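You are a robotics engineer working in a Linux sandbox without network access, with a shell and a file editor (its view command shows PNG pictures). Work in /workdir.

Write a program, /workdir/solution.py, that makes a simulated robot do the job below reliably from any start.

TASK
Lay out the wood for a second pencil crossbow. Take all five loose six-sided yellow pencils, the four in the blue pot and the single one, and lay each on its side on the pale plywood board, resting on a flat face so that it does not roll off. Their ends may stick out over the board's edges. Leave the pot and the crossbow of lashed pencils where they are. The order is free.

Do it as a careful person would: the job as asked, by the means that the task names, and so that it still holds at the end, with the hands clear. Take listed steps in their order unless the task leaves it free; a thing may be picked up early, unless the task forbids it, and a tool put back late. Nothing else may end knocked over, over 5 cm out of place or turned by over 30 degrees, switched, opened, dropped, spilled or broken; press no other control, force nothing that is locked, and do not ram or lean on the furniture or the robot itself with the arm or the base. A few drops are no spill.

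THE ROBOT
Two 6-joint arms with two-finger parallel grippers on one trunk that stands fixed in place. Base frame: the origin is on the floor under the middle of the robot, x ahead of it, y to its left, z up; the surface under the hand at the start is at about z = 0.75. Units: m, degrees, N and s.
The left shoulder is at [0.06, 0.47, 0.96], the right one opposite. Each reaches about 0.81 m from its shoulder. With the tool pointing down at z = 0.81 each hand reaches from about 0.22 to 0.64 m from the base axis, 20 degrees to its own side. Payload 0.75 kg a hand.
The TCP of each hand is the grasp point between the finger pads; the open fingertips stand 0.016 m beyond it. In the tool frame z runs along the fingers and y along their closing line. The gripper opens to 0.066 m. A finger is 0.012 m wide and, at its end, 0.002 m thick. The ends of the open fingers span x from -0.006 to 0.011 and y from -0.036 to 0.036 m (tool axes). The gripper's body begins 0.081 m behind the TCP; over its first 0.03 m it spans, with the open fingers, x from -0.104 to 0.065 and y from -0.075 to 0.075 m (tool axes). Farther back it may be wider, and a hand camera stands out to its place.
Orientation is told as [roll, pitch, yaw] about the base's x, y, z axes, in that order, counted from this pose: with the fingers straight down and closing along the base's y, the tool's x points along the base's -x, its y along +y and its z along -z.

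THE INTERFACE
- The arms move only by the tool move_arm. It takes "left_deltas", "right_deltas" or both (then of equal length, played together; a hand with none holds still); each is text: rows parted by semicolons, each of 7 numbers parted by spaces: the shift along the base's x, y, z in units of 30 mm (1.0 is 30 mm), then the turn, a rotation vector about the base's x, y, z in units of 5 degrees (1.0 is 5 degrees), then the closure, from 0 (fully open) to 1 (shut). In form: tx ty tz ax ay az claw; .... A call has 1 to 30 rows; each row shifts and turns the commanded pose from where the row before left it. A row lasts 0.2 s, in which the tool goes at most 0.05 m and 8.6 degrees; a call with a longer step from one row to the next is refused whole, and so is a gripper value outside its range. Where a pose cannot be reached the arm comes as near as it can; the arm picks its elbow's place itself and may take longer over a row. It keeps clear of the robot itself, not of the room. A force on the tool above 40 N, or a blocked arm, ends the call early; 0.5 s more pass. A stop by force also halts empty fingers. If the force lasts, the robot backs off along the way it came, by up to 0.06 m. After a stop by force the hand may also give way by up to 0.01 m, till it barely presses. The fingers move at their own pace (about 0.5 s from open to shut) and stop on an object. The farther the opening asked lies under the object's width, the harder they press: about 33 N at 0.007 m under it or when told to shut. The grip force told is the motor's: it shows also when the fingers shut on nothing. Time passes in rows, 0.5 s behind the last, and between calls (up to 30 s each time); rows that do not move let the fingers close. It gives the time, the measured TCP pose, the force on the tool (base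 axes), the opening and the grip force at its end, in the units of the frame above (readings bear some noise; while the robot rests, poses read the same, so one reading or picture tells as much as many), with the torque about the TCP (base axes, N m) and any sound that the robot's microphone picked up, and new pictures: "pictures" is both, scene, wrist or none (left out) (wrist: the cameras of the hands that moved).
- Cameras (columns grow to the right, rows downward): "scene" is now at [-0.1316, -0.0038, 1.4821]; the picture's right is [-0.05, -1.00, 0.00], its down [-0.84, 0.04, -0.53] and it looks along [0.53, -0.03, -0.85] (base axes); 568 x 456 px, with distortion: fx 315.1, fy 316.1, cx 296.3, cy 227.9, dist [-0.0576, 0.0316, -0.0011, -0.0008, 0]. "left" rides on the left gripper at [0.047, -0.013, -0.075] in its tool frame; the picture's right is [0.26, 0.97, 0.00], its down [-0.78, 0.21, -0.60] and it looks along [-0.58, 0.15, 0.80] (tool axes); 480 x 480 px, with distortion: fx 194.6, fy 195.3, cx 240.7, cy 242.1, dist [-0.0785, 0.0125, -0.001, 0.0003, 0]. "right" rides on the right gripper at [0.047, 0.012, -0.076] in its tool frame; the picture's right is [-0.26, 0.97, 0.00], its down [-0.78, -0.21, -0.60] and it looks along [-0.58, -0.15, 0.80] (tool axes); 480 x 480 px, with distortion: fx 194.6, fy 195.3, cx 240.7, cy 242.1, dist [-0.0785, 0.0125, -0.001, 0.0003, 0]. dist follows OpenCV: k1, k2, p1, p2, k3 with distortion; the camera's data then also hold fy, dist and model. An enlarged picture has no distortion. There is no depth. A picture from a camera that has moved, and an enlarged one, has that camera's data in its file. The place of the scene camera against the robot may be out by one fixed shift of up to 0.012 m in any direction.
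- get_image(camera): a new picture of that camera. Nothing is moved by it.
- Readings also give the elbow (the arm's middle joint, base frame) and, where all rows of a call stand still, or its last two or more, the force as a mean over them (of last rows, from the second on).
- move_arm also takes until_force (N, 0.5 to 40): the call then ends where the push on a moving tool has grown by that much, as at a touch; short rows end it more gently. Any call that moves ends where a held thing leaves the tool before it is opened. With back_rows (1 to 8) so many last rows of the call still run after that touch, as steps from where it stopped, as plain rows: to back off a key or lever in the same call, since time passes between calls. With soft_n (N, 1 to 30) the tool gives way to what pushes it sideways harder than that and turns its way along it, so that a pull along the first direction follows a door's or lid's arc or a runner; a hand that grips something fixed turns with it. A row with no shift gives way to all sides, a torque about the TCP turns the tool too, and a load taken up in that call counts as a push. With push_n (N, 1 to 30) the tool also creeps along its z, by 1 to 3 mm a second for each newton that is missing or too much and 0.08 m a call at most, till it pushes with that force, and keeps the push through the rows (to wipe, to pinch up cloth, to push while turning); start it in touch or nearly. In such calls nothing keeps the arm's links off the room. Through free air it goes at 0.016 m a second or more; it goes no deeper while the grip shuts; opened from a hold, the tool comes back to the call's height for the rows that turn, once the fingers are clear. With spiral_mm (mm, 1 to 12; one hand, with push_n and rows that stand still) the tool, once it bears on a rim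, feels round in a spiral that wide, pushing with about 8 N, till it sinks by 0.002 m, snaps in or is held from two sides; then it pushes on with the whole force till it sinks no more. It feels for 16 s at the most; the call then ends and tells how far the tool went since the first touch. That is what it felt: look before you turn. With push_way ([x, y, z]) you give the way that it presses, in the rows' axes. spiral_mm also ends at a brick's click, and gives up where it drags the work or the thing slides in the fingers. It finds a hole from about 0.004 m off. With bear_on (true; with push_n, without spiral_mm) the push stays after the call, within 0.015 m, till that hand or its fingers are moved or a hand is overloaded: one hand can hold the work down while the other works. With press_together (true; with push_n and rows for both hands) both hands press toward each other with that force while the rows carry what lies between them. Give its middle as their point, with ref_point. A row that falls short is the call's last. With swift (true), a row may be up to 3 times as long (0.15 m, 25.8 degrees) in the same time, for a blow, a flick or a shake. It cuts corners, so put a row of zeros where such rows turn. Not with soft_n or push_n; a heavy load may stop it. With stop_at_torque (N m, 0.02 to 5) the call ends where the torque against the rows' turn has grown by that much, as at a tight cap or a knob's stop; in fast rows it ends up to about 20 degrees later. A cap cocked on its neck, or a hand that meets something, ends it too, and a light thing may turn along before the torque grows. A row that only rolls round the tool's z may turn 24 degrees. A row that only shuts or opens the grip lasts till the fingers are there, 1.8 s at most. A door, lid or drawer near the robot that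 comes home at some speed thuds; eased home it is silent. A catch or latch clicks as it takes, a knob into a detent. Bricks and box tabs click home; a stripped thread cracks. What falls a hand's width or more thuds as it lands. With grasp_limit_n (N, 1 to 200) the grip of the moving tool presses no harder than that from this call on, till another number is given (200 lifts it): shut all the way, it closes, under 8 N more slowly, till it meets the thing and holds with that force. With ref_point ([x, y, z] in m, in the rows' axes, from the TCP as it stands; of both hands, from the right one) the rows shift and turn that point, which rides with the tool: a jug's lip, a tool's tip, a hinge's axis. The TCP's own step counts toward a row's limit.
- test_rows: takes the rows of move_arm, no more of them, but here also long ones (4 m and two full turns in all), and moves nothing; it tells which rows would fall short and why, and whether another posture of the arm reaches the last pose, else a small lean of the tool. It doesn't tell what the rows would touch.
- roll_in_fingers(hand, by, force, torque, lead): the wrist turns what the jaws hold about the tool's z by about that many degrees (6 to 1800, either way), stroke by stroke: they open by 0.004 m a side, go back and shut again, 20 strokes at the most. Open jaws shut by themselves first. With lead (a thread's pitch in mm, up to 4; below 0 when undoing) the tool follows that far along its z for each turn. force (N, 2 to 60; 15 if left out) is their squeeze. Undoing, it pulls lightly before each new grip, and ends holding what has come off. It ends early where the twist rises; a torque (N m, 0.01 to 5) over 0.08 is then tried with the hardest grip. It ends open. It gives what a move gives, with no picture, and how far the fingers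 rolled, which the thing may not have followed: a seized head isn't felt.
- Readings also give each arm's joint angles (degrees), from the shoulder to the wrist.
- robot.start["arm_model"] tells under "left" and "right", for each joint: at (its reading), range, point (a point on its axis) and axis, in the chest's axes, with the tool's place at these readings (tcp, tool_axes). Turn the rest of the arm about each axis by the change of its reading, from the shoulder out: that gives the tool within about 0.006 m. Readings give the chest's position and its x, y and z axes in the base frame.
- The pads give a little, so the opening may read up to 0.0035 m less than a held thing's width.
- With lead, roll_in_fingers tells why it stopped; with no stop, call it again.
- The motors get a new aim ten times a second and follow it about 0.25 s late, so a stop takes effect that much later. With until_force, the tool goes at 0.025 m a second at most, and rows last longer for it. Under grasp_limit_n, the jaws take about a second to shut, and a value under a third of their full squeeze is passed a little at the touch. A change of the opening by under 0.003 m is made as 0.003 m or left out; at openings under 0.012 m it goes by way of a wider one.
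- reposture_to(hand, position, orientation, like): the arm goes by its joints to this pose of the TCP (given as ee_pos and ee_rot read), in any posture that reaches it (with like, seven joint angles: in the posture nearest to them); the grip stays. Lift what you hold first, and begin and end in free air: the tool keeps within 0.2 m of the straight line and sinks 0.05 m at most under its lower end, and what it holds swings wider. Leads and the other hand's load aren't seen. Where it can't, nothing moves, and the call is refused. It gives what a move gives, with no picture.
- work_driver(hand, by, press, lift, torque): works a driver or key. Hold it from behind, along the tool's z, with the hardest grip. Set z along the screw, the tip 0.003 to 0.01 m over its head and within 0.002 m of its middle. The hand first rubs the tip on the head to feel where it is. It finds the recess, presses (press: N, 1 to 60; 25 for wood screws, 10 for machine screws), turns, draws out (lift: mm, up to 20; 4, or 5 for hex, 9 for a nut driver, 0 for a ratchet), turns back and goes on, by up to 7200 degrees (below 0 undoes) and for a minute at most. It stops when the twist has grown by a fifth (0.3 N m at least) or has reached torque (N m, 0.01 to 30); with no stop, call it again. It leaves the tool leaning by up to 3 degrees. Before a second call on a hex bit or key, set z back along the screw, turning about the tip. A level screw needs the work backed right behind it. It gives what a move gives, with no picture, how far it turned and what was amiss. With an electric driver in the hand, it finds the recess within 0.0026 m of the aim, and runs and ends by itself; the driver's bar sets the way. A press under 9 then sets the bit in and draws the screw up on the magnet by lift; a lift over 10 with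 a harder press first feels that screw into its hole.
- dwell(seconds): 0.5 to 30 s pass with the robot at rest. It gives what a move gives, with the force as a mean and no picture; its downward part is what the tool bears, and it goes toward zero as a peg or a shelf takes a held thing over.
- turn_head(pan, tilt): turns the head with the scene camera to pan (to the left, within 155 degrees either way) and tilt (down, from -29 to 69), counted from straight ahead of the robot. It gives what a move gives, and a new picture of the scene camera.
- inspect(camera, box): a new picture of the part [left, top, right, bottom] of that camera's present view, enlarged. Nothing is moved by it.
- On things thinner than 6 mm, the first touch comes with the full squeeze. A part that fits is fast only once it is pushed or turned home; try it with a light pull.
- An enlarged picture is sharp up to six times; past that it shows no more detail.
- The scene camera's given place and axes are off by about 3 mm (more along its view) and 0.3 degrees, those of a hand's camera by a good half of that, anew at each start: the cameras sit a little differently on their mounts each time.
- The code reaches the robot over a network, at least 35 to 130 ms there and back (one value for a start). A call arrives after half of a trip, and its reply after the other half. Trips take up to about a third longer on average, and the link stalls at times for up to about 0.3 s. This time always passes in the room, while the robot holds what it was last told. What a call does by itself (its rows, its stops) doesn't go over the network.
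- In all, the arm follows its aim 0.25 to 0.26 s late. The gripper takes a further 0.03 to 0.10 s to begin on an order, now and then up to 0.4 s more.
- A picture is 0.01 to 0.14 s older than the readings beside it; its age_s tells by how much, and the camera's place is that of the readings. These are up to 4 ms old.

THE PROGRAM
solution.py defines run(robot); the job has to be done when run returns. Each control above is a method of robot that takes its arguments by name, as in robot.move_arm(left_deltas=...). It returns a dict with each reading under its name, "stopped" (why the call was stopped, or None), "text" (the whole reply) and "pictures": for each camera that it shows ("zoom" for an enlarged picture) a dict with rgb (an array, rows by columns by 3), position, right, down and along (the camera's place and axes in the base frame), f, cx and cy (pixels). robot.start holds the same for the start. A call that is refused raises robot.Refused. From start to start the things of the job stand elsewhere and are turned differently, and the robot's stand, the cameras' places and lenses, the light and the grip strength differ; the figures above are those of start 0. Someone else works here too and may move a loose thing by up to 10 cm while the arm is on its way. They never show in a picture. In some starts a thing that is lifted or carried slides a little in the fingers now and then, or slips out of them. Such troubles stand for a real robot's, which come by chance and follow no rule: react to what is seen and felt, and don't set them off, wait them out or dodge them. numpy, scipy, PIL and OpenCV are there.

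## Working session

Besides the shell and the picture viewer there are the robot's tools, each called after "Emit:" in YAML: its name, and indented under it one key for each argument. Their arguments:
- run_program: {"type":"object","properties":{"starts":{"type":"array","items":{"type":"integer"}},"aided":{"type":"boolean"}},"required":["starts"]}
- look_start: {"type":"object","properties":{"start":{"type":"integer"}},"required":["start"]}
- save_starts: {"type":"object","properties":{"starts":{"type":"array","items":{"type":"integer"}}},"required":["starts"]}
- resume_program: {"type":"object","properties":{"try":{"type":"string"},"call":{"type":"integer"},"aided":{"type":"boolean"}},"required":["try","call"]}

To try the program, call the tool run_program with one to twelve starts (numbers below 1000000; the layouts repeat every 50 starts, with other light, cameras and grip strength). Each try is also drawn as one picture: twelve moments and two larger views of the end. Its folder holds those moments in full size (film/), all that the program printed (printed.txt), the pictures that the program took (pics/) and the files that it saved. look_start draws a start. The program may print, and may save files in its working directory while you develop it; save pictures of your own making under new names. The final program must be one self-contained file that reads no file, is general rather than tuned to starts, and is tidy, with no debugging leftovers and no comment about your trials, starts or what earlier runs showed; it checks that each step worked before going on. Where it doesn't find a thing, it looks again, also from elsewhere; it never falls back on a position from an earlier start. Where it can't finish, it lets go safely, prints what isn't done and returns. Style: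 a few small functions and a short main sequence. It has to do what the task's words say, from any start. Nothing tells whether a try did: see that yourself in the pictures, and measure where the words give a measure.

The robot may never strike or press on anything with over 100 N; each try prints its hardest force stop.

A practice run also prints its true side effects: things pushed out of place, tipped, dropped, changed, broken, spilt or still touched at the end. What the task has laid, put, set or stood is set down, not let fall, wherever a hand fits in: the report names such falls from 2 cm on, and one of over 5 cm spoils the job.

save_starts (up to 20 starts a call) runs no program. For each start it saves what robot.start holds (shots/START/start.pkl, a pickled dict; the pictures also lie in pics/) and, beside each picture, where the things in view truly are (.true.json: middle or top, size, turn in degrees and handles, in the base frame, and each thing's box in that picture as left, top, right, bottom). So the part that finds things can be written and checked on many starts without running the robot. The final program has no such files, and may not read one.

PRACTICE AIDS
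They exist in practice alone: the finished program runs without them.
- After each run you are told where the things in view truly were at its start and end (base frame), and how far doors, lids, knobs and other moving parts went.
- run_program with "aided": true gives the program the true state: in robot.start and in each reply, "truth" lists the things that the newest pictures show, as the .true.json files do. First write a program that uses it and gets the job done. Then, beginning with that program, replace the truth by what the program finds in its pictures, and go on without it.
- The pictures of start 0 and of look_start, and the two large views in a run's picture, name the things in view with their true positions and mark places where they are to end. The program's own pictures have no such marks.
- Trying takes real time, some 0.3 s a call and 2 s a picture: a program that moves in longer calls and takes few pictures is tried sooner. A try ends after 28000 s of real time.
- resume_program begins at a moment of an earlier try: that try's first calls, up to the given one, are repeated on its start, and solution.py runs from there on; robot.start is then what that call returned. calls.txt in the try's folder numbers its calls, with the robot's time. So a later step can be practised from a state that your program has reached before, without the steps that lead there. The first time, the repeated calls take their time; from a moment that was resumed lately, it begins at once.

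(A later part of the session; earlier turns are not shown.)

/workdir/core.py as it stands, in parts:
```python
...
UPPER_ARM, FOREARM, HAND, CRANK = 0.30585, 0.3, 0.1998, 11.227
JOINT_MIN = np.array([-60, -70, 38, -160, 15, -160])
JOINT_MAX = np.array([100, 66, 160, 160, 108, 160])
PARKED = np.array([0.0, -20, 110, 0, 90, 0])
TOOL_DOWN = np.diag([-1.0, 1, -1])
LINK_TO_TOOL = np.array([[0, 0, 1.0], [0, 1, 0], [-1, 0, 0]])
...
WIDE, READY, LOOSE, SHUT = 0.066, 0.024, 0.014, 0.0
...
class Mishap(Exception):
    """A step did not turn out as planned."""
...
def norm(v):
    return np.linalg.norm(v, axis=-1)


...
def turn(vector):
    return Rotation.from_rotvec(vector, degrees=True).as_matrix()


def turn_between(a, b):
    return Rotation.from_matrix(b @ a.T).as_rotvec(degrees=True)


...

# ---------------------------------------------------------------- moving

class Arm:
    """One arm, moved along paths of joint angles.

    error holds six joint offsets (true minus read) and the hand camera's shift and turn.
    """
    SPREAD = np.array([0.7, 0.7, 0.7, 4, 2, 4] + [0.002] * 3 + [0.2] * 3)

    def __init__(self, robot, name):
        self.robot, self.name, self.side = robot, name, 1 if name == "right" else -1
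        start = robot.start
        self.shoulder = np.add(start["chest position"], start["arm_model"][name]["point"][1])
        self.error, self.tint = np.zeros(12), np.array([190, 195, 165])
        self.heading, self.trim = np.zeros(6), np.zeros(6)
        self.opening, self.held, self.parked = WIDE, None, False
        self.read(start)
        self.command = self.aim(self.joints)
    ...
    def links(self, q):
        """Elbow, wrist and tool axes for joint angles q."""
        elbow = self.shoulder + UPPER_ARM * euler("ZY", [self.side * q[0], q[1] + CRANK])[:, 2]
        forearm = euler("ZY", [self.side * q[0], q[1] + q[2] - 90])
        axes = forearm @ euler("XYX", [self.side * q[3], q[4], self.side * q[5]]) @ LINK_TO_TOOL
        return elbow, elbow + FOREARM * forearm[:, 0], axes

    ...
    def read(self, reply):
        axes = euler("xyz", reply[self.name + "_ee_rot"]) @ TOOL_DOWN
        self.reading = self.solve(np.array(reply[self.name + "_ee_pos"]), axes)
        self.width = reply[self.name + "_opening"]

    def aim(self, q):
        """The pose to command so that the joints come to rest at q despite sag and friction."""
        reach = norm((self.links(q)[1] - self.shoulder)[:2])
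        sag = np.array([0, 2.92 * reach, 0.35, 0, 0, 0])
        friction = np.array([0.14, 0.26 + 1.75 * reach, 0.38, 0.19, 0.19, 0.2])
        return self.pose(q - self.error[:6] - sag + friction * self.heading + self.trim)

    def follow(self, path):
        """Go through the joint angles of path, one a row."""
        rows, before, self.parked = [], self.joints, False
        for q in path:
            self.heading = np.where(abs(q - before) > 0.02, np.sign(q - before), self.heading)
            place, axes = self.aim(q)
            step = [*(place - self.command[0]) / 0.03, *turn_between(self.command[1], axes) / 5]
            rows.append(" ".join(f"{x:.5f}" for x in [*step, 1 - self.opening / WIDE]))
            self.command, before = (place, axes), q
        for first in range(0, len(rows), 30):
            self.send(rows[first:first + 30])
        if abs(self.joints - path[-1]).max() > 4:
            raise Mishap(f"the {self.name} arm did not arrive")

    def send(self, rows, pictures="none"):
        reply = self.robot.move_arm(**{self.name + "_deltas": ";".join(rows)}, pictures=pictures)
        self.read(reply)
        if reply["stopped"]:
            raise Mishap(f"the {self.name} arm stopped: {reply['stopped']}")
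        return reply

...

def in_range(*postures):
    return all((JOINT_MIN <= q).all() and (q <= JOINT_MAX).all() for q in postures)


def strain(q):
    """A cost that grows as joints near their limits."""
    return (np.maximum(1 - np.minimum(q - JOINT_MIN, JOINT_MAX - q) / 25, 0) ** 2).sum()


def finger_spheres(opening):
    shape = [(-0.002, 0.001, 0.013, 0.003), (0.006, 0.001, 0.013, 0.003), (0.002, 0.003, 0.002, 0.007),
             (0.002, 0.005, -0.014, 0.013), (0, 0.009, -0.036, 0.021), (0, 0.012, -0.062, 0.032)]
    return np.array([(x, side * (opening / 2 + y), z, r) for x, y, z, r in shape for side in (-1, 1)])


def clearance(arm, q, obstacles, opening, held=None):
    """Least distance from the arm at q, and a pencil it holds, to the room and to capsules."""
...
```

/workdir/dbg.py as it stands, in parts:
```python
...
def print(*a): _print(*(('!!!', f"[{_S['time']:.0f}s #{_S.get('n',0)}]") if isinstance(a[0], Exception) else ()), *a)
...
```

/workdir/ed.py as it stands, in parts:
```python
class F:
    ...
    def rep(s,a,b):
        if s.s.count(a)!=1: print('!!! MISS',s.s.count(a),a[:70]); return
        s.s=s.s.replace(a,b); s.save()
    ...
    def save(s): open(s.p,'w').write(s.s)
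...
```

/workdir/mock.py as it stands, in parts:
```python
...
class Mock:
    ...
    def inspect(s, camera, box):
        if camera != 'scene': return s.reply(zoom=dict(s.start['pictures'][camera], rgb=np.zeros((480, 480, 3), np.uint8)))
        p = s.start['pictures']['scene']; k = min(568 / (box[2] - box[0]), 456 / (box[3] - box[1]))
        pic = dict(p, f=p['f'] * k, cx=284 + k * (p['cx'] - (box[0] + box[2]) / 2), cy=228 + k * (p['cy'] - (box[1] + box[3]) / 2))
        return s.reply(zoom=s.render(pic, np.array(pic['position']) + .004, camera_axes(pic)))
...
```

```bash
cd /workdir && cat dbg.py | head -80; cat mk.sh; ls runs/020_start731999/pics | tail -12; python3 -c "
from PIL import Image
im=Image.open('runs/020_start731999/film/11_484s.png').convert('RGB'); print(im.size); im.thumbnail((900,900)); im.save('/tmp/a.jpg',quality=80)"
```

```text
# ======== debug wrapper
import pickle, time, traceback
np.set_printoptions(suppress=True, precision=4, linewidth=200)
_S = dict(truth={}, time=0, views=[], t0=time.time())
def _p(*a): print(f"[{_S['time']:.0f}s #{_S.get('n',0)}]", *a)
def _mm(v): return (np.array(v) * 1000).round(1)
class _Spy:
    def __init__(s, r): s.r = r; s.start = r.start; s.Refused = r.Refused; s.note(r.start)
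    def note(s, x):
        _S['time'] = x.get('time', _S['time'])
        if x.get('truth') and x.get('pictures'):
            names = {t['name'] for t in x['truth']}
            for n in names: _S['truth'][n] = [t for t in x['truth'] if t['name'] == n]
        if x.get('stopped'): _p('STOPPED', x['stopped'])
        for l in x.get('text', '').split('\n'):
            if 'reach' in l or 'sound' in l or 'hear' in l or 'short' in l: _p('TEXT', l[:200])
    def __getattr__(s, n):
        def f(**k):
            x = getattr(s.r, n)(**k); _S['n'] = _S.get('n', 0) + 1; s.note(x); _S['last'] = x; return x
        return f
def _err(p):
    T = _S['truth'].get('yellow pencil')
    if not T: return ''
    t = min(T, key=lambda t: norm(p.centre - t['centre'])); return f"err {_mm(p.centre - t['centre'])} tilt {t['tilt']}"
def _wrap(cls, name, after):
    f = getattr(cls, name)
    def g(self, *a, **k):
        t = time.process_time(); r = f(self, *a, **k); _S['cpu'] = round(time.process_time() - t, 1); after(self, r, *a); return r
    setattr(cls, name, g)
def _keep(self, v, *a): _S['views'].append(dict(n=_S['n'], cam=getattr(self, 'name', 'scene'), picture=v.picture, position=v.position, axes=v.axes, tint=self.tint, truth=dict(_S['truth'])))
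_wrap(Arm, 'look', _keep); _wrap(Head, 'look', _keep)
_wrap(Job, 'calibrate', lambda s, r: _p('calib', *[f"\n   {a.name} {a.error[:6].round(2)} {_mm(a.error[6:9])} {a.error[9:].round(2)}" for a in s.arms], _mm(s.head.error[:3]), s.head.error[3:].round(2), 'cpu', _S['cpu']))
def _survey(s, r):
    T = _S['truth']; e = ''
    if T: e = f"board err {_mm(s.board[:2] - T['plywood board'][0]['centre'][:2])} {(s.board[2] - T['plywood board'][0]['yaw'] + 90) % 180 - 90:.1f} pot err {_mm(s.pot[:2] - T['pencil pot'][0]['centre'][:2])}"
    _p('survey', s.board.round(3), s.pot[:2].round(3), e, 'potted', len(s.potted or []), 'strays', [p.centre.round(3) for p in s.strays], 'laid', [(*_mm(to_board(p.centre, s.board)[:2]).round().tolist(), round((np.degrees(np.arctan2(p.axis[1], p.axis[0])) - s.board[2] + 45) % 180 - 45)) for p in s.laid])
_wrap(Job, 'survey', _survey)
_wrap(Job, 'scan', lambda s, r, *a: _p('scan cpu', _S['cpu'], *[f"\n   {p.centre.round(3)} lean {np.degrees(np.arccos(p.axis[2])):.1f} {_err(p)}" for p in r]))
_wrap(Job, 'choose', lambda s, r, *a: _p('choose', r[0].name, r[1].centre.round(3), 'q', r[2].grip.round(), 'held', _mm(r[2].held.centre), r[2].held.axis.round(2), 'cost', round(r[2].cost, 2), 'row', s.row_turn, 'cpu', _S['cpu']))
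def _at(tag):
    return lambda s, r, g, *a: _p('  ', tag, 'off', _mm(s.pose(s.joints)[0] - s.pose(g)[0]), 'F', _S['last'].get(s.name + '_ft_force'), 'w', s.width, *(['q', g.round()] if tag == 'settle' else []))
_wrap(Arm, 'close_in', _at('settle'))
_bhm = board_has_moved
def board_has_moved(view, board):
    r = _bhm(view, board); _p('   hover check', r); return r
_fe = find_twist
def find_twist(view, middle, axis, origin):
    r = _fe(view, middle, axis, origin); _S['views'].append(dict(n=_S['n'], cam='zoom', picture=view.picture, position=view.position, axes=view.axes, tint=_S['views'][-1]['tint'], middle=middle, axis=axis, origin=origin, truth=dict(_S['truth'])))
    _p('   twist', round(r), 'w', _S['last'].get('left_opening'), _S['last'].get('right_opening'))
    return r
_print = print
def print(*a): _print(*(('!!!', f"[{_S['time']:.0f}s #{_S.get('n',0)}]") if isinstance(a[0], Exception) else ()), *a)
_run = run
def run(robot):
    import contextlib, io
    buf = io.StringIO()
    with contextlib.redirect_stdout(buf):
        try: _run(_Spy(robot))
        except Exception: _print('!!!', traceback.format_exc())
    open('log.txt', 'w').write(buf.getvalue())
    lines = buf.getvalue().strip().split('\n'); _print(*[l[:150] for l in lines[:-1] if l.startswith('!!!')], lines[-1], sep='\n')
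    pickle.dump(_S['views'], open('views.pkl', 'wb'))
    print('real', round(time.time() - _S['t0']), 'sim', _S['time'])
#!/bin/sh
cd /workdir; if [ "$1" = dbg ]; then cat core.py dbg.py > solution.py; else cp core.py solution.py; fi; python3 -c "import solution"
188_zoom.json
188_zoom.png
193_zoom.json
193_zoom.png
194_zoom.json
194_zoom.png
196_right.json
196_right.png
199_right.json
199_right.png
203_right.json
203_right.png
(640, 400)
```

View /tmp/a.jpg

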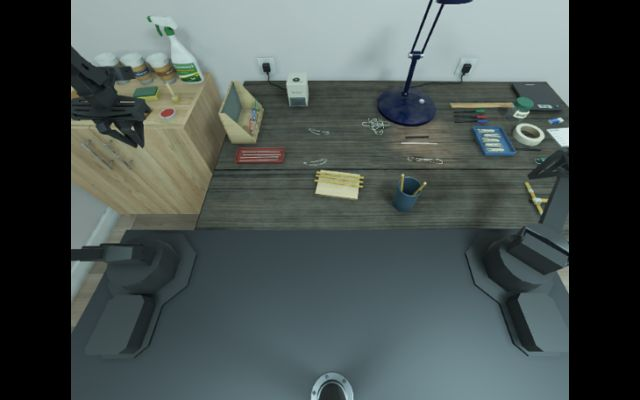

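```bash
cd /workdir && cat > solution.py <<'EOF'
def run(robot):
    print("\n".join(l for l in robot.start["text"].split("\n") if not l.startswith("left"))[:1200])
EOF
sed -n 140,150p runs/020_start731999/calls.txt; ls runs/020_start731999/pics | tail -22 | grep png
```

```text
140 390.5 s inspect
141 397.3 s move_arm
142 400.6 s move_arm
143 401.4 s move_arm
144 403.2 s move_arm
145 403.9 s move_arm
146 404.7 s move_arm
147 405.4 s move_arm
148 406.6 s move_arm
149 408.7 s move_arm
150 411.2 s move_arm
173_right.png
174_zoom.png
178_right.png
186_right.png
187_zoom.png
188_zoom.png
193_zoom.png
194_zoom.png
196_right.png
199_right.png
203_right.png
```

Emit:
resume_program:
  try: "020_start731999"
  call: 172

```text
start 731999: the program ran to its end; ended at 464 s after 0 calls; force stops 0; side effects: none; picture: runs/021_start731999/film.png
truly, at the start (base frame, m): yellow pencil middle [0.329, -0.277, 0.84], turned -90.0 degrees; plywood board middle [0.396, -0.027, 0.756], turned 81.0 degrees; yellow pencil middle [0.347, -0.242, 0.84], turned -90.0 degrees; yellow pencil middle [0.311, -0.223, 0.84], turned -90.0 degrees; yellow pencil middle [0.293, -0.258, 0.84], turned -90.0 degrees; yellow pencil middle [0.34, 0.2, 0.754], turned -90.0 degrees; rubber band middle [0.508, 0.059, 0.751]; pencil pot middle [0.32, -0.25, 0.8], turned -90.0 degrees; knotted rubber band middle [0.524, -0.344, 0.751]; knotted rubber band middle [0.517, -0.405, 0.751]; rubber band middle [0.682, 0.05, 0.751]; spare plastic dart middle [0.518, 0.283, 0.756], turned -88.0 degrees; spare plastic dart middle [0.533, 0.283, 0.756], turned -89.0 degrees; spare plastic dart middle [0.548, 0.274, 0.756], turned -90.0 degrees; red dart tray middle [0.54, 0.28,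 0.758], turned -90.0 degrees; white plastic dart middle [0.613, -0.37, 0.751], turned -90.0 degrees
truly, at the end (base frame, m): yellow pencil middle [0.416, -0.031, 0.765], turned -10.0 degrees; plywood board middle [0.397, -0.027, 0.756], turned 81.0 degrees; yellow pencil middle [0.395, -0.027, 0.765], turned -10.0 degrees; yellow pencil middle [0.311, -0.223, 0.84], turned -90.0 degrees; yellow pencil middle [0.294, -0.259, 0.84], turned -89.0 degrees; yellow pencil middle [0.433, -0.034, 0.766], turned -9.0 degrees; pencil pot middle [0.321, -0.25, 0.8], turned -89.0 degrees; spare plastic dart middle [0.518, 0.283, 0.756], turned -88.0 degrees; spare plastic dart middle [0.533, 0.283, 0.756], turned -89.0 degrees; red dart tray middle [0.54, 0.28, 0.758], turned -90.0 degrees; spare plastic dart middle [0.548, 0.274, 0.756], turned -90.0 degrees; spare plastic dart middle [0.562, 0.281, 0.756], turned -91.0 degrees
truly, parts that move: red target paddle turns from 0 (shut) to 92 (open) degrees: -0 at the start, -0 to -0 on the way, -0 at the end; blue target paddle turns from 0 (shut) to 92 (open) degrees: -0 at the start, -0 to -0 on the way, -0 at the end; clothes peg lever turns from 0 (shut) to 19 (open) degrees: -0 at the start, -0 to -0 on the way, -0 at the end; lamp head turns from -50 (shut) to 25 (open) degrees: 0 at the start, 0 to 0 on the way, 0 at the end
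time: 463.5
right_ee_pos: [0.1979, -0.4188, 1.083]
right_ee_rot: [19.3, -31.8, 19.9]
right_ft_force: [-7.0, -0.7, -4.1]
right_moment: [0.22, 0.12, 0.32]
right_opening: 0.0318
right_grasp_force: 0.0
right_joint angles: [146.3, -87.1, 0.0, 133.0, -46.9, 125.4, 89.8]
right_elbow: [0.307, -0.634, 1.035]
right hand out of reach, approached as far as the arm can: row 15 (row 15: joint 5 at its end (1 is at the shoulder); short by 0.007 m and 2.0 degrees)
right joints allow a turn about the tool's z of: [80.0, -260.0]
chest position: [0.0001, -0.0001, 0.9599]
chest axes: [[1.0, 0.0, 0.0], [0.0, 1.0, 0.0], [0.0, 0.0, 1.0]]
head pan, tilt: [0.0, 57.0]
```

Emit:
resume_program:
  try: "020_start731999"
  call: 171

```text
start 731999: the program ran to its end; ended at 460 s after 0 calls; force stops 0; side effects: none; picture: runs/022_start731999/film.png
truly, at the start (base frame, m): yellow pencil middle [0.329, -0.277, 0.84], turned -90.0 degrees; plywood board middle [0.396, -0.027, 0.756], turned 81.0 degrees; yellow pencil middle [0.347, -0.242, 0.84], turned -90.0 degrees; yellow pencil middle [0.311, -0.223, 0.84], turned -90.0 degrees; yellow pencil middle [0.293, -0.258, 0.84], turned -90.0 degrees; yellow pencil middle [0.34, 0.2, 0.754], turned -90.0 degrees; rubber band middle [0.508, 0.059, 0.751]; pencil pot middle [0.32, -0.25, 0.8], turned -90.0 degrees; knotted rubber band middle [0.524, -0.344, 0.751]; knotted rubber band middle [0.517, -0.405, 0.751]; rubber band middle [0.682, 0.05, 0.751]; spare plastic dart middle [0.518, 0.283, 0.756], turned -88.0 degrees; spare plastic dart middle [0.533, 0.283, 0.756], turned -89.0 degrees; spare plastic dart middle [0.548, 0.274, 0.756], turned -90.0 degrees; red dart tray middle [0.54, 0.28, 0.758], turned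 -90.0 degrees; white plastic dart middle [0.613, -0.37, 0.751], turned -90.0 degrees
truly, at the end (base frame, m): yellow pencil middle [0.416, -0.031, 0.765], turned -10.0 degrees; plywood board middle [0.397, -0.027, 0.756], turned 81.0 degrees; yellow pencil middle [0.395, -0.027, 0.765], turned -10.0 degrees; yellow pencil middle [0.311, -0.223, 0.84], turned -90.0 degrees; yellow pencil middle [0.294, -0.259, 0.84], turned -89.0 degrees; yellow pencil middle [0.433, -0.034, 0.766], turned -9.0 degrees; pencil pot middle [0.321, -0.25, 0.8], turned -89.0 degrees; spare plastic dart middle [0.518, 0.283, 0.756], turned -88.0 degrees; spare plastic dart middle [0.533, 0.283, 0.756], turned -89.0 degrees; red dart tray middle [0.54, 0.28, 0.758], turned -90.0 degrees; spare plastic dart middle [0.548, 0.274, 0.756], turned -90.0 degrees; spare plastic dart middle [0.562, 0.281, 0.756], turned -91.0 degrees
truly, parts that move: red target paddle turns from 0 (shut) to 92 (open) degrees: -0 at the start, -0 to -0 on the way, -0 at the end; blue target paddle turns from 0 (shut) to 92 (open) degrees: -0 at the start, -0 to -0 on the way, -0 at the end; clothes peg lever turns from 0 (shut) to 19 (open) degrees: -0 at the start, -0 to -0 on the way, -0 at the end; lamp head turns from -50 (shut) to 25 (open) degrees: 0 at the start, 0 to 0 on the way, 0 at the end
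time: 459.8
right_ee_pos: [0.1587, -0.3682, 1.0925]
right_ee_rot: [30.2, -52.3, 17.7]
right_ft_force: [0.6, 6.3, -5.2]
right_moment: [0.35, -0.22, 0.12]
right_opening: 0.0318
right_grasp_force: 0.0
right_joint angles: [89.2, -85.0, 0.0, 144.4, -31.1, 70.9, 52.8]
right_elbow: [0.056, -0.764, 1.045]
right hand out of reach, approached as far as the arm can: row 14 (row 14: the arm would meet the robot's body; short by 0.003 m and 2.0 degrees)
right joints allow a turn about the tool's z of: [120.0, -220.0]
chest position: [0.0001, -0.0001, 0.9599]
chest axes: [[1.0, 0.0, 0.0], [0.0, 1.0, 0.0], [0.0, 0.0, 1.0]]
head pan, tilt: [0.0, 57.0]
```

```bash
cd /workdir; python3 - <<'EOF'
import pickle,glob
s=pickle.load(open(glob.glob('shots/*/start.pkl')[0],'rb'))
m=s['arm_model']['right']
print(m['range']); print(m['axis']); print(m['point'])
EOF
for n in 196 199 203; do cat runs/020_start731999/pics/${n}_right.json | tr -d ' \n' | cut -c1-400; echo; done
```

```text
[[-175.0, 175.0], [-104.0, 70.0], [0.0, 0.0], [2.0, 178.0], [-175.0, 175.0], [-105.0, 126.0], [-175.0, 175.0]]
[[0.0, 0.0, 1.0], [-0.4534, 0.8913, 0.0], [0.0, 0.0, 0.0], [-0.4534, 0.8913, 0.0], [0.8852, 0.4502, -0.1175], [-0.4532, 0.8914, 0.0018], [-0.012, -0.004, -0.9999]]
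[[0.06, -0.47, -0.0481], [0.06, -0.47, 0.0], [0.06, -0.47, 0.0], [0.1517, -0.4233, 0.288], [0.3288, -0.3333, 0.2645], [0.4173, -0.2883, 0.2528], [0.416, -0.2887, 0.148]]
{"position":[0.3057,-0.354,1.1231],"right":[0.277,0.8672,0.4139],"down":[0.7722,-0.4572,0.4411],"along":[0.5718,0.1974,-0.7963],"f":194.6,"cx":240.7,"cy":242.1,"fy":195.3,"dist":[-0.0785,0.0125,-0.001,0.0003,0],"model":"radial","age_s":0.04}

{"position":[0.2982,-0.1964,1.139],"right":[-0.4809,0.8566,-0.1875],"down":[0.7017,0.5042,0.5035],"along":[0.5258,0.1105,-0.8434],"f":194.6,"cx":240.7,"cy":242.1,"fy":195.3,"dist":[-0.0785,0.0125,-0.001,0.0003,0],"model":"radial","age_s":0.02}

{"position":[0.1296,-0.3651,1.0261],"right":[-0.7001,0.6085,-0.3736],"down":[-0.2242,0.3095,0.9241],"along":[0.6779,0.7307,-0.0803],"f":194.6,"cx":240.7,"cy":242.1,"fy":195.3,"dist":[-0.0785,0.0125,-0.001,0.0003,0],"model":"radial","age_s":0.028}
```

Emit:
resume_program:
  try: "020_start731999"
  call: 165

```text
start 731999: the program ran to its end; ended at 447 s after 0 calls; force stops 0; side effects: none; picture: runs/023_start731999/film.png
truly, at the start (base frame, m): yellow pencil middle [0.329, -0.277, 0.84], turned -90.0 degrees; plywood board middle [0.396, -0.027, 0.756], turned 81.0 degrees; yellow pencil middle [0.347, -0.242, 0.84], turned -90.0 degrees; yellow pencil middle [0.311, -0.223, 0.84], turned -90.0 degrees; yellow pencil middle [0.293, -0.258, 0.84], turned -90.0 degrees; yellow pencil middle [0.34, 0.2, 0.754], turned -90.0 degrees; rubber band middle [0.508, 0.059, 0.751]; pencil pot middle [0.32, -0.25, 0.8], turned -90.0 degrees; knotted rubber band middle [0.524, -0.344, 0.751]; knotted rubber band middle [0.517, -0.405, 0.751]; rubber band middle [0.682, 0.05, 0.751]; spare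 plastic dart middle [0.518, 0.283, 0.756], turned -88.0 degrees; spare plastic dart middle [0.533, 0.283, 0.756], turned -89.0 degrees; spare plastic dart middle [0.548, 0.274, 0.756], turned -90.0 degrees; red dart tray middle [0.54, 0.28, 0.758], turned -90.0 degrees; white plastic dart middle [0.613, -0.37, 0.751], turned -90.0 degrees
truly, at the end (base frame, m): yellow pencil middle [0.416, -0.031, 0.765], turned -10.0 degrees; plywood board middle [0.397, -0.027, 0.756], turned 81.0 degrees; yellow pencil middle [0.395, -0.027, 0.765], turned -10.0 degrees; yellow pencil middle [0.311, -0.223, 0.84], turned -90.0 degrees; yellow pencil middle [0.294, -0.259, 0.84], turned -89.0 degrees; yellow pencil middle [0.433, -0.034, 0.766], turned -9.0 degrees; pencil pot middle [0.321, -0.25, 0.8], turned -89.0 degrees; spare plastic dart middle [0.518, 0.283, 0.756], turned -88.0 degrees; knotted rubber band middle [0.524, -0.344, 0.751]; knotted rubber band middle [0.517, -0.405, 0.751]; spare plastic dart middle [0.533, 0.283, 0.756], turned -89.0 degrees; red dart tray middle [0.54, 0.28, 0.758], turned -90.0 degrees; spare plastic dart middle [0.548, 0.274, 0.756], turned -90.0 degrees; spare plastic dart middle [0.562, 0.281, 0.756], turned -91.0 degrees
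truly, parts that move: red target paddle turns from 0 (shut) to 92 (open) degrees: -0 at the start, -0 to -0 on the way, -0 at the end; blue target paddle turns from 0 (shut) to 92 (open) degrees: -0 at the start, -0 to -0 on the way, -0 at the end; clothes peg lever turns from 0 (shut) to 19 (open) degrees: -0 at the start, -0 to -0 on the way, -0 at the end; lamp head turns from -50 (shut) to 25 (open) degrees: 0 at the start, 0 to 0 on the way, 0 at the end
time: 447.1
right_ee_pos: [0.1924, -0.3007, 1.0134]
right_ee_rot: [-41.1, -35.1, 87.2]
right_ft_force: [1.3, 8.5, 5.1]
right_moment: [-0.28, 0.04, -0.31]
right_opening: 0.0658
right_grasp_force: 0.0
right_joint angles: [91.8, -53.8, 0.0, 153.1, -51.6, 61.7, 36.1]
right_elbow: [0.067, -0.677, 1.185]
right joints allow a turn about the tool's z of: [140.0, -210.0]
chest position: [0.0001, -0.0001, 0.9599]
chest axes: [[1.0, 0.0, 0.0], [0.0, 1.0, 0.0], [0.0, 0.0, 1.0]]
head pan, tilt: [0.0, 57.0]
```

Emit:
resume_program:
  try: "020_start731999"
  call: 167

```text
start 731999: the program ran to its end; ended at 452 s after 0 calls; force stops 0; side effects: none; picture: runs/024_start731999/film.png
truly, at the start (base frame, m): yellow pencil middle [0.329, -0.277, 0.84], turned -90.0 degrees; plywood board middle [0.396, -0.027, 0.756], turned 81.0 degrees; yellow pencil middle [0.347, -0.242, 0.84], turned -90.0 degrees; yellow pencil middle [0.311, -0.223, 0.84], turned -90.0 degrees; yellow pencil middle [0.293, -0.258, 0.84], turned -90.0 degrees; yellow pencil middle [0.34, 0.2, 0.754], turned -90.0 degrees; rubber band middle [0.508, 0.059, 0.751]; pencil pot middle [0.32, -0.25, 0.8], turned -90.0 degrees; knotted rubber band middle [0.524, -0.344, 0.751]; knotted rubber band middle [0.517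, -0.405, 0.751]; rubber band middle [0.682, 0.05, 0.751]; spare plastic dart middle [0.518, 0.283, 0.756], turned -88.0 degrees; spare plastic dart middle [0.533, 0.283, 0.756], turned -89.0 degrees; spare plastic dart middle [0.548, 0.274, 0.756], turned -90.0 degrees; red dart tray middle [0.54, 0.28, 0.758], turned -90.0 degrees; white plastic dart middle [0.613, -0.37, 0.751], turned -90.0 degrees
truly, at the end (base frame, m): yellow pencil middle [0.416, -0.031, 0.765], turned -10.0 degrees; plywood board middle [0.397, -0.027, 0.756], turned 81.0 degrees; yellow pencil middle [0.395, -0.027, 0.765], turned -10.0 degrees; yellow pencil middle [0.311, -0.223, 0.84], turned -90.0 degrees; yellow pencil middle [0.294, -0.259, 0.84], turned -89.0 degrees; yellow pencil middle [0.433, -0.034, 0.766], turned -9.0 degrees; pencil pot middle [0.321, -0.25, 0.8], turned -89.0 degrees; spare plastic dart middle [0.518, 0.283, 0.756], turned -88.0 degrees; spare plastic dart middle [0.533, 0.283, 0.756], turned -89.0 degrees; red dart tray middle [0.54, 0.28, 0.758], turned -90.0 degrees; spare plastic dart middle [0.548, 0.274, 0.756], turned -90.0 degrees; spare plastic dart middle [0.562, 0.281, 0.756], turned -91.0 degrees
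time: 452.3
right_ee_pos: [0.1941, -0.3519, 1.0884]
right_ee_rot: [-34.7, -66.0, 82.1]
right_ft_force: [2.9, 3.3, 6.3]
right_moment: [-0.22, -0.02, -0.35]
right_opening: 0.0238
right_grasp_force: 0.0
right_joint angles: [94.1, -85.2, 0.0, 153.5, -52.9, 63.3, 37.6]
right_elbow: [0.081, -0.763, 1.045]
right hand out of reach, approached as far as the arm can: row 12 (row 12: the arm would meet the robot's body; short by 0.003 m and 1.0 degrees)
right joints allow a turn about the tool's z of: [140.0, -210.0]
chest position: [0.0001, -0.0001, 0.9599]
chest axes: [[1.0, 0.0, 0.0], [0.0, 1.0, 0.0], [0.0, 0.0, 1.0]]
head pan, tilt: [0.0, 57.0]
```

```bash
cd /workdir && cp core.py solution.py
grep -h TEXT runs/*/log.txt | cut -c1-220 | head; cat mock.py
```

```text
[297s #105] TEXT heard: thud
[419s #163] TEXT heard: thud
[288s #103] TEXT heard: thud
[510s #196] TEXT heard: thud
[423s #155] TEXT heard: thud
[274s #100] TEXT heard: thud
[302s #106] TEXT heard: thud
[297s #110] TEXT heard: thud
[586s #211] TEXT heard: thud
[302s #107] TEXT heard: thud
"""offline kinematic mock: python3 mock.py first last [faults]  (tests logic and reach only)"""
import os; os.environ["OMP_NUM_THREADS"] = os.environ["OPENBLAS_NUM_THREADS"] = "1"
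import sys, pickle, io, contextlib, traceback, time, numpy as np, core
from core import *
np.set_printoptions(suppress=True, precision=3, linewidth=200)
class Refused(Exception): pass
class Mock:
    Refused = Refused
    def __init__(s, seed, faults):
        s.rng = r = np.random.default_rng(seed); s.faults = faults; s.t = 0; s.worst = (1, '')
        core.find_twist = lambda v, a, b, o: (0 if faults and r.random() < .1 else 30) if o is UP else r.uniform(-30, 30) * (a[2] > .9)
        s.start = pickle.load(open(f'shots/{seed % 20}/start.pkl', 'rb'))
        s.A = {n: Arm(s, n) for n in ('left', 'right')}
        for a in s.A.values():
            a.off = r.normal(0, 1, 12) * Arm.SPREAD * .6; a.cmd = a.command; a.grip = None; a.last = a.reading
        s.pot = np.array([r.choice([.27, .32, .37]), r.choice([-.15, -.2, -.25]), DESK])
        if os.environ.get('WIDE'): s.pot = np.array([r.choice([.27, .37, .42, .47]), r.choice([-.05, -.1, -.3]), DESK])
        s.P = [Pencil(s.pot + [.02, .45, RADIUS], np.array([1., 0, 0]))]
        for b in (17, 108, 197, 286):
            ax = euler('ZY', [b, 12])[:, 2]; s.P.append(Pencil(s.pot + euler('z', b)[:, 0] * .028 + [0, 0, .09], ax))
        while True:
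            s.board = np.array([r.uniform(.23, float(os.environ.get('XMAX', .43))), s.pot[1] + r.uniform(.12, .34), r.uniform(0, 180)])
            if s.free(s.board) and board_face(s.board)[..., 0].min() > .18 and s.board[0] > s.pot[0] - .11: break
    def free(s, b): return outside_board(s.pot, b) > .055 and all(outside_board(along(p, 20), b).min() > .015 for p in s.P if p.centre[2] < .76)
    def pencils(s):
        P = list(s.P)
        for a in s.A.values():
            if a.grip: p, R = s.true(a); P.append(Pencil(p + R @ a.grip.centre, R @ a.grip.axis))
        return P
    def true(s, a): return a.pose(a.reading + a.off[:6])
    def render(s, pic, o, R):
        h, w = pic['rgb'].shape[:2]; u, v = np.meshgrid(np.arange(w), np.arange(h))
        d = unit(np.dstack([(u - pic['cx']) / pic['f'], (v - pic['cy']) / pic['f'], np.ones((h, w))]) @ R.T).astype(np.float32)
        dz = np.minimum(d[..., 2], -1e-3); T = (DESK - o[2]) / dz; im = np.zeros((h, w, 3), np.float32) + [66, 68, 62]
        def put(t, m, c): m = m & (t < T) & (t > 0); T[m] = t[m]; im[m] = c
        t = (BOARD_TOP - o[2]) / dz; put(t, outside_board(o + d * t[..., None], s.board) < 0, [190, 195, 165])
        e = (o - s.pot)[:2]; a = (d[..., :2] ** 2).sum(-1) + 1e-9; b = d[..., :2] @ e; D = b * b - a * (e @ e - POT_RADIUS ** 2)
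        for sg in (1, -1):
            t = (-b + sg * np.sqrt(abs(D))) / a; z = o[2] + t * d[..., 2]; put(t, (D > 0) & (z > DESK) & (z < POT_RIM), [35, 62, 78])
        for p in s.pencils():
            e = o - p.centre; da = d @ p.axis; de = d @ e; t = (da * (e @ p.axis) - de) / (1 - da * da + 1e-9)
            k = np.clip(e @ p.axis + t * da, -.085, .085); t = k * da - de
            put(t, (e @ e - 2 * k * (e @ p.axis) + k * k - t * t) < RADIUS ** 2, [150, 135, 60])
        t = (PLATFORM_TOP - o[2]) / dz; put(t, o[0] + t * d[..., 0] < .178, [50, 55, 60])
        return dict(pic, rgb=im.astype(np.uint8), dist=np.zeros(5), fy=pic['f'])
    def reply(s, stopped=None, **pics):
        r = dict(stopped=stopped, pictures=pics, time=s.t)
        for n, a in s.A.items():
            p, R = a.pose(a.reading); r.update({n + '_ee_pos': p, n + '_ee_rot': Rotation.from_matrix(R @ TOOL_DOWN).as_euler('xyz', degrees=True), n + '_opening': a.width})
        return r
    def goto(s, a):
        qc = a.solve(*a.cmd); q = a.reading
        for _ in range(3):
            reach = norm((a.links(q)[1] - a.shoulder)[:2]); mid = qc + [0, 2.92 * reach, .35, 0, 0, 0]
            fr = np.array([.14, .26 + 1.75 * reach, .38, .19, .19, .2]); q = np.clip(a.reading, mid - fr, mid + fr)
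        a.reading = q
        obs = [(*along(p), RADIUS) for p in s.P if upright(p)] * bool(a.width > .03 or (a.grip and s.true(a)[0][2] > 1.04))
        obs += [(f, f + .1 * UP, .002) for f in (s.pot + euler('z', k)[:, 0] * POT_RADIUS for k in range(0, 360, 20))]
        s.worst = min(s.worst, (round(clearance(a, q + a.off[:6], obs, a.width, a.grip), 4), f'{a.name}@{s.t:.0f}'))
    def fall(s, a, wild):
        p, R = s.true(a); c, ax = p + R @ a.grip.centre, R @ a.grip.axis; a.grip = None
        if not wild: c = c + s.rng.normal(0, float(os.environ.get('NOISE', 0)), 3) * [1, 1, 0]
        if wild: c = c + s.rng.normal(0, .02, 3); ax = euler('z', s.rng.uniform(0, 360))[:, 0]
        if norm((c - s.pot)[:2]) < .06: s.P.append(Pencil(s.pot + [0, 0.01, .08], euler('x', -30)[:, 2])); return
        z = (BOARD_TOP if outside_board(c, s.board) < 0 else DESK) + RADIUS
        new = Pencil(np.array([*c[:2], z]), unit(ax * [1, 1, 0]))
        if gap(new, s.P) < .005: new = Pencil(new.centre + .007 * UP, new.axis)
        if not wild and c[2] - z > .012: print('MOCK high release', c[2] - z)
        if not wild and z < BOARD_TOP: print('MOCK relay')
        s.P.append(new)
    def move_arm(s, pictures, **k):
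        (n, rows), = k.items(); a = s.A[n[:-7]]; rows = np.array([r.split() for r in rows.split(';')], float); s.t += .6
        if norm(rows[:, :3]).max() * .03 > .05 or norm(rows[:, 3:6]).max() * 5 > 8.6 or rows[:, 6].min() < 0: raise Refused(f'MOCK row too long {norm(rows[:, :3]).max() * 30:.0f} {norm(rows[:, 3:6]).max() * 5:.1f}')
        for r in rows:
            a.cmd = a.cmd[0] + .03 * r[:3], turn(5 * r[3:6]) @ a.cmd[1]; s.goto(a); s.t += .2; p, R = s.true(a)
            if r[6] > .95 and not a.grip and a.width > .01:
                for x in s.P:
                    h = Pencil(R.T @ (x.centre - p), R.T @ x.axis); q = along(h, 200)
                    if ((abs(q[:, 0]) < .004) & (abs(q[:, 1]) < a.width / 2) & (abs(q[:, 2]) < .016)).any():
                        a.grip = Pencil(h.centre * [1, 0, 1], unit(h.axis * [1, 0, 1])); s.P = without(s.P, x); break
            if r[6] < .9 and a.grip: s.fall(a, False)
            a.width = .006 if a.grip else WIDE * (1 - r[6])
            if s.faults and a.grip and s.rng.random() < .004: s.fall(a, True); a.width = 0; return s.reply('MOCK slip')
        if s.faults and s.rng.random() < .01:
            for _ in range(50):
                b = s.board + [*s.rng.uniform(-.07, .07, 2), s.rng.uniform(-20, 20)]
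                if s.free(b) and .28 < b[0] < .45:
                    s.P = [Pencil(from_board(to_board(p.centre, s.board), b), euler('z', b[2] - s.board[2]) @ p.axis) if outside_board(p.centre, s.board) < 0 else p for p in s.P]
                    s.board = b; print('MOCK board moved', round(s.t)); break
        if pictures == 'none': return s.reply()
        return s.reply(**{a.name: s.render(s.start['pictures'][a.name], *a.camera(dict(joints=a.reading), a.off))})
    def reposture_to(s, hand, position, orientation, like):
        a = s.A[hand]; a.cmd = np.array(position), euler('xyz', orientation) @ TOOL_DOWN; s.goto(a); return s.reply()
    def turn_head(s, pan, tilt): return s.reply(scene=dict(s.start['pictures']['scene'], dist=np.zeros(5)))
    def inspect(s, camera, box):
        if camera != 'scene': return s.reply(zoom=dict(s.start['pictures'][camera], rgb=np.zeros((480, 480, 3), np.uint8)))
        p = s.start['pictures']['scene']; k = min(568 / (box[2] - box[0]), 456 / (box[3] - box[1]))
        pic = dict(p, f=p['f'] * k, cx=284 + k * (p['cx'] - (box[0] + box[2]) / 2), cy=228 + k * (p['cy'] - (box[1] + box[3]) / 2))
        return s.reply(zoom=s.render(pic, np.array(pic['position']) + .004, camera_axes(pic)))
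def one(seed):
    m = Mock(seed, len(sys.argv) > 3); b0 = m.board; buf = io.StringIO(); t = time.time()
    with contextlib.redirect_stdout(buf):
        try: run(m)
        except Exception: print(traceback.format_exc()[-600:])
    on = sum(outside_board(p.centre, m.board) < 0 and abs(p.centre[2] - BOARD_TOP - RADIUS) < .001 for p in m.P)
    return f"{seed} on={on} pot {m.pot[:2]} board {b0.round(2)} sim {m.t:.0f} cpu {time.time() - t:.0f} worst {m.worst[0]} {m.worst[1]} | " + ' | '.join(l[:400] for l in buf.getvalue().split('\n') if l and not l.startswith('All five'))
if __name__ == '__main__':
    from multiprocessing import Pool
    for r in Pool(2).imap(one, range(int(sys.argv[1]), int(sys.argv[2]))): print(r, flush=True); "Error" in r and sys.exit()
```

```bash
cd /workdir && nproc && cat > st.py <<'EOF'
"""route statistics in the mock: python3 st.py a b"""
import sys, mock, core, numpy as np, pickle, inspect
from core import *
def rr(q): return UPPER_ARM*np.sin(np.radians(q[1]+CRANK))+FOREARM*np.sin(np.radians(q[1]+q[2]))
R=[]
_route=core.route
def route(arm,start,goal,obs):
    p=_route(arm,start,goal,obs)
    rooms=[clearance(arm,q,obs,arm.opening,arm.held) for q in [start,*p]]
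    R.append((inspect.stack()[2].function, rr(goal), min(map(rr,p)), min(q[1] for q in p), min(rooms), min(rooms[0],rooms[-1]), goal))
    return p
core.route=route
def one(s):
    R.clear(); r=mock.one(s); return r, list(R)
if __name__=='__main__':
    from multiprocessing import Pool
    A=[]
    for r,x in Pool(2).imap(one, range(int(sys.argv[1]),int(sys.argv[2]))):
        A+=x
        if ' on=5' not in r or r.split('|')[1].strip(): print(r[:300],flush=True)
    for f in sorted({a[0] for a in A}):
        X=np.array([a[1:6] for a in A if a[0]==f]); P=[0,1,5,25]
        print(f,len(X),'goal reach',np.percentile(X[:,0],P),'path reach',np.percentile(X[:,1],P),'q1',np.percentile(X[:,2],P).round(),'room',np.percentile(X[:,3],P), 'short', (X[:,3]<np.minimum(.025,.8*X[:,4])-1e-6).sum())
    pickle.dump(A,open('/tmp/st.pkl','wb'))
EOF
time XMAX=.46 python3 st.py 0 30
```

```text
2
lay 150 goal reach [0.348 0.391 0.426 0.461] path reach [0.112 0.168 0.201 0.258] q1 [-44. -36. -27. -13.] room [0.002 0.004 0.01  0.018] short 0
look_round 930 goal reach [0.089 0.091 0.143 0.291] path reach [0.089 0.091 0.143 0.246] q1 [-54. -53. -38. -20.] room [0.021 0.025 0.027 0.038] short 0
make_way 330 goal reach [0.253 0.253 0.253 0.253] path reach [0.09  0.091 0.146 0.253] q1 [-53. -53. -38. -20.] room [-0.032  0.003  0.015  0.03 ] short 3
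pick 150 goal reach [0.185 0.237 0.269 0.292] path reach [-0.017 -0.016 -0.014  0.15 ] q1 [-85. -85. -84. -35.] room [-0.001  0.003  0.012  0.022] short 10
real	5m50.109s
user	10m42.348s
sys	0m5.661s
```

```bash
cd /workdir && cat ed.py && python3 - <<'EOF'
from ed import *
rep('''JOINT_MAX = np.array([100, 66, 160, 160, 108, 160])
''','''JOINT_MAX = np.array([100, 66, 160, 160, 108, 160])
LEAST_REACH, ROW_SHIFT, ROW_TURN = 0.15, 0.048, 8.4
''')
rep('''# ---------------------------------------------------------------- moving

''','''# ---------------------------------------------------------------- moving

def wrist_reach(q):
    """The wrist's distance from the shoulder's upright axis, near which the arm would swing round."""
    return np.sin(np.radians([q[1] + CRANK, q[1] + q[2]])) @ [UPPER_ARM, FOREARM]


def in_range(*postures):
    return all((JOINT_MIN <= q).all() and (q <= JOINT_MAX).all() and wrist_reach(q) > LEAST_REACH for q in postures)


def strain(q):
    """A cost that grows as joints near their limits."""
    return (np.maximum(1 - np.minimum(q - JOINT_MIN, JOINT_MAX - q) / 25, 0) ** 2).sum()


''')
rep('''def in_range(*postures):
    return all((JOINT_MIN <= q).all() and (q <= JOINT_MAX).all() for q in postures)


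def strain(q):
    """A cost that grows as joints near their limits."""
    return (np.maximum(1 - np.minimum(q - JOINT_MIN, JOINT_MAX - q) / 25, 0) ** 2).sum()


def finger_spheres''','''def finger_spheres''')
rep('''        reach = norm((self.links(q)[1] - self.shoulder)[:2])
''','''        reach = wrist_reach(q)
''')
rep('''    def follow(self, path):
        """Go through the joint angles of path, one a row."""
        rows, before, self.parked = [], self.joints, False
        for q in path:
            self.heading = np.where(abs(q - before) > 0.02, np.sign(q - before), self.heading)
            place, axes = self.aim(q)
            step = [*(place - self.command[0]) / 0.03, *turn_between(self.command[1], axes) / 5]
            rows.append(" ".join(f"{x:.5f}" for x in [*step, 1 - self.opening / WIDE]))
            self.command, before = (place, axes), q
        for first in range(0, len(rows), 30):
            self.send(rows[first:first + 30])
        if abs(self.joints - path[-1]).max() > 4:
            raise Mishap(f"the {self.name} arm did not arrive")
''','''    def next_row(self, before, q):
        """The row that takes the command on to q. What is too long for it is left to the row after."""
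        self.heading = np.where(abs(q - before) > 0.02, np.sign(q - before), self.heading)
        (p0, r0), (p1, r1) = self.command, self.aim(q)
        shift, twist = p1 - p0, turn_between(r0, r1)
        shift, twist = np.array([shift, twist]) / max(norm(shift) / ROW_SHIFT, norm(twist) / ROW_TURN, 1)
        self.command = p0 + shift, turn(twist) @ r0
        return " ".join(f"{x:.5f}" for x in [*shift / 0.03, *twist / 5, 1 - self.opening / WIDE])

    def follow(self, path):
        """Go through the joint angles of path, one a row, and check that the arm keeps to it."""
        steps, self.parked = list(zip([self.joints, *path], path)), False
        for first in range(0, len(steps), 30):
            part = steps[first:first + 30]
            self.send([self.next_row(*step) for step in part])
            if abs(self.joints - part[-1][1]).max() > 4:
                raise Mishap(f"the {self.name} arm did not arrive")
''')
EOF
python3 - <<'EOF'
s=open('/workdir/st.py').read()
s=s.replace("min(rooms[0],rooms[-1]), goal))","min(rooms[0],rooms[-1]), arm.name, start, goal, obs, arm.opening, arm.held))")
open('/workdir/st.py','w').write(s)
EOF
time XMAX=.46 python3 st.py 0 40
```

```text
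class F:
    def __init__(s,p='core.py'): s.p=p; s.s=open(p).read()
    def rep(s,a,b):
        if s.s.count(a)!=1: print('!!! MISS',s.s.count(a),a[:70]); return
        s.s=s.s.replace(a,b); s.save()
    def cut(s,a,b,t):
        i=s.s.index(a); j=s.s.index(b,i) if b else len(s.s)
        s.s=s.s[:i]+t+s.s[j:]; s.save()
    def save(s): open(s.p,'w').write(s.s)
f=F(); rep=f.rep; cut=f.cut
lay 200 goal reach [0.348 0.384 0.418 0.467] path reach [0.112 0.168 0.201 0.257] q1 [-44. -36. -26. -12.] room [0.002 0.003 0.01  0.017] short 0
look_round 1240 goal reach [0.154 0.176 0.196 0.299] path reach [0.154 0.175 0.195 0.254] q1 [-39. -31. -22. -20.] room [0.021 0.025 0.026 0.036] short 0
make_way 440 goal reach [0.253 0.253 0.253 0.253] path reach [0.148 0.194 0.209 0.253] q1 [-39. -31. -28. -20.] room [-0.032  0.003  0.015  0.03 ] short 3
pick 200 goal reach [0.185 0.223 0.263 0.292] path reach [0.174 0.176 0.178 0.198] q1 [-34. -34. -30. -21.] room [0.002 0.005 0.012 0.025] short 1
real	8m57.532s
user	17m33.471s
sys	0m8.426s
```

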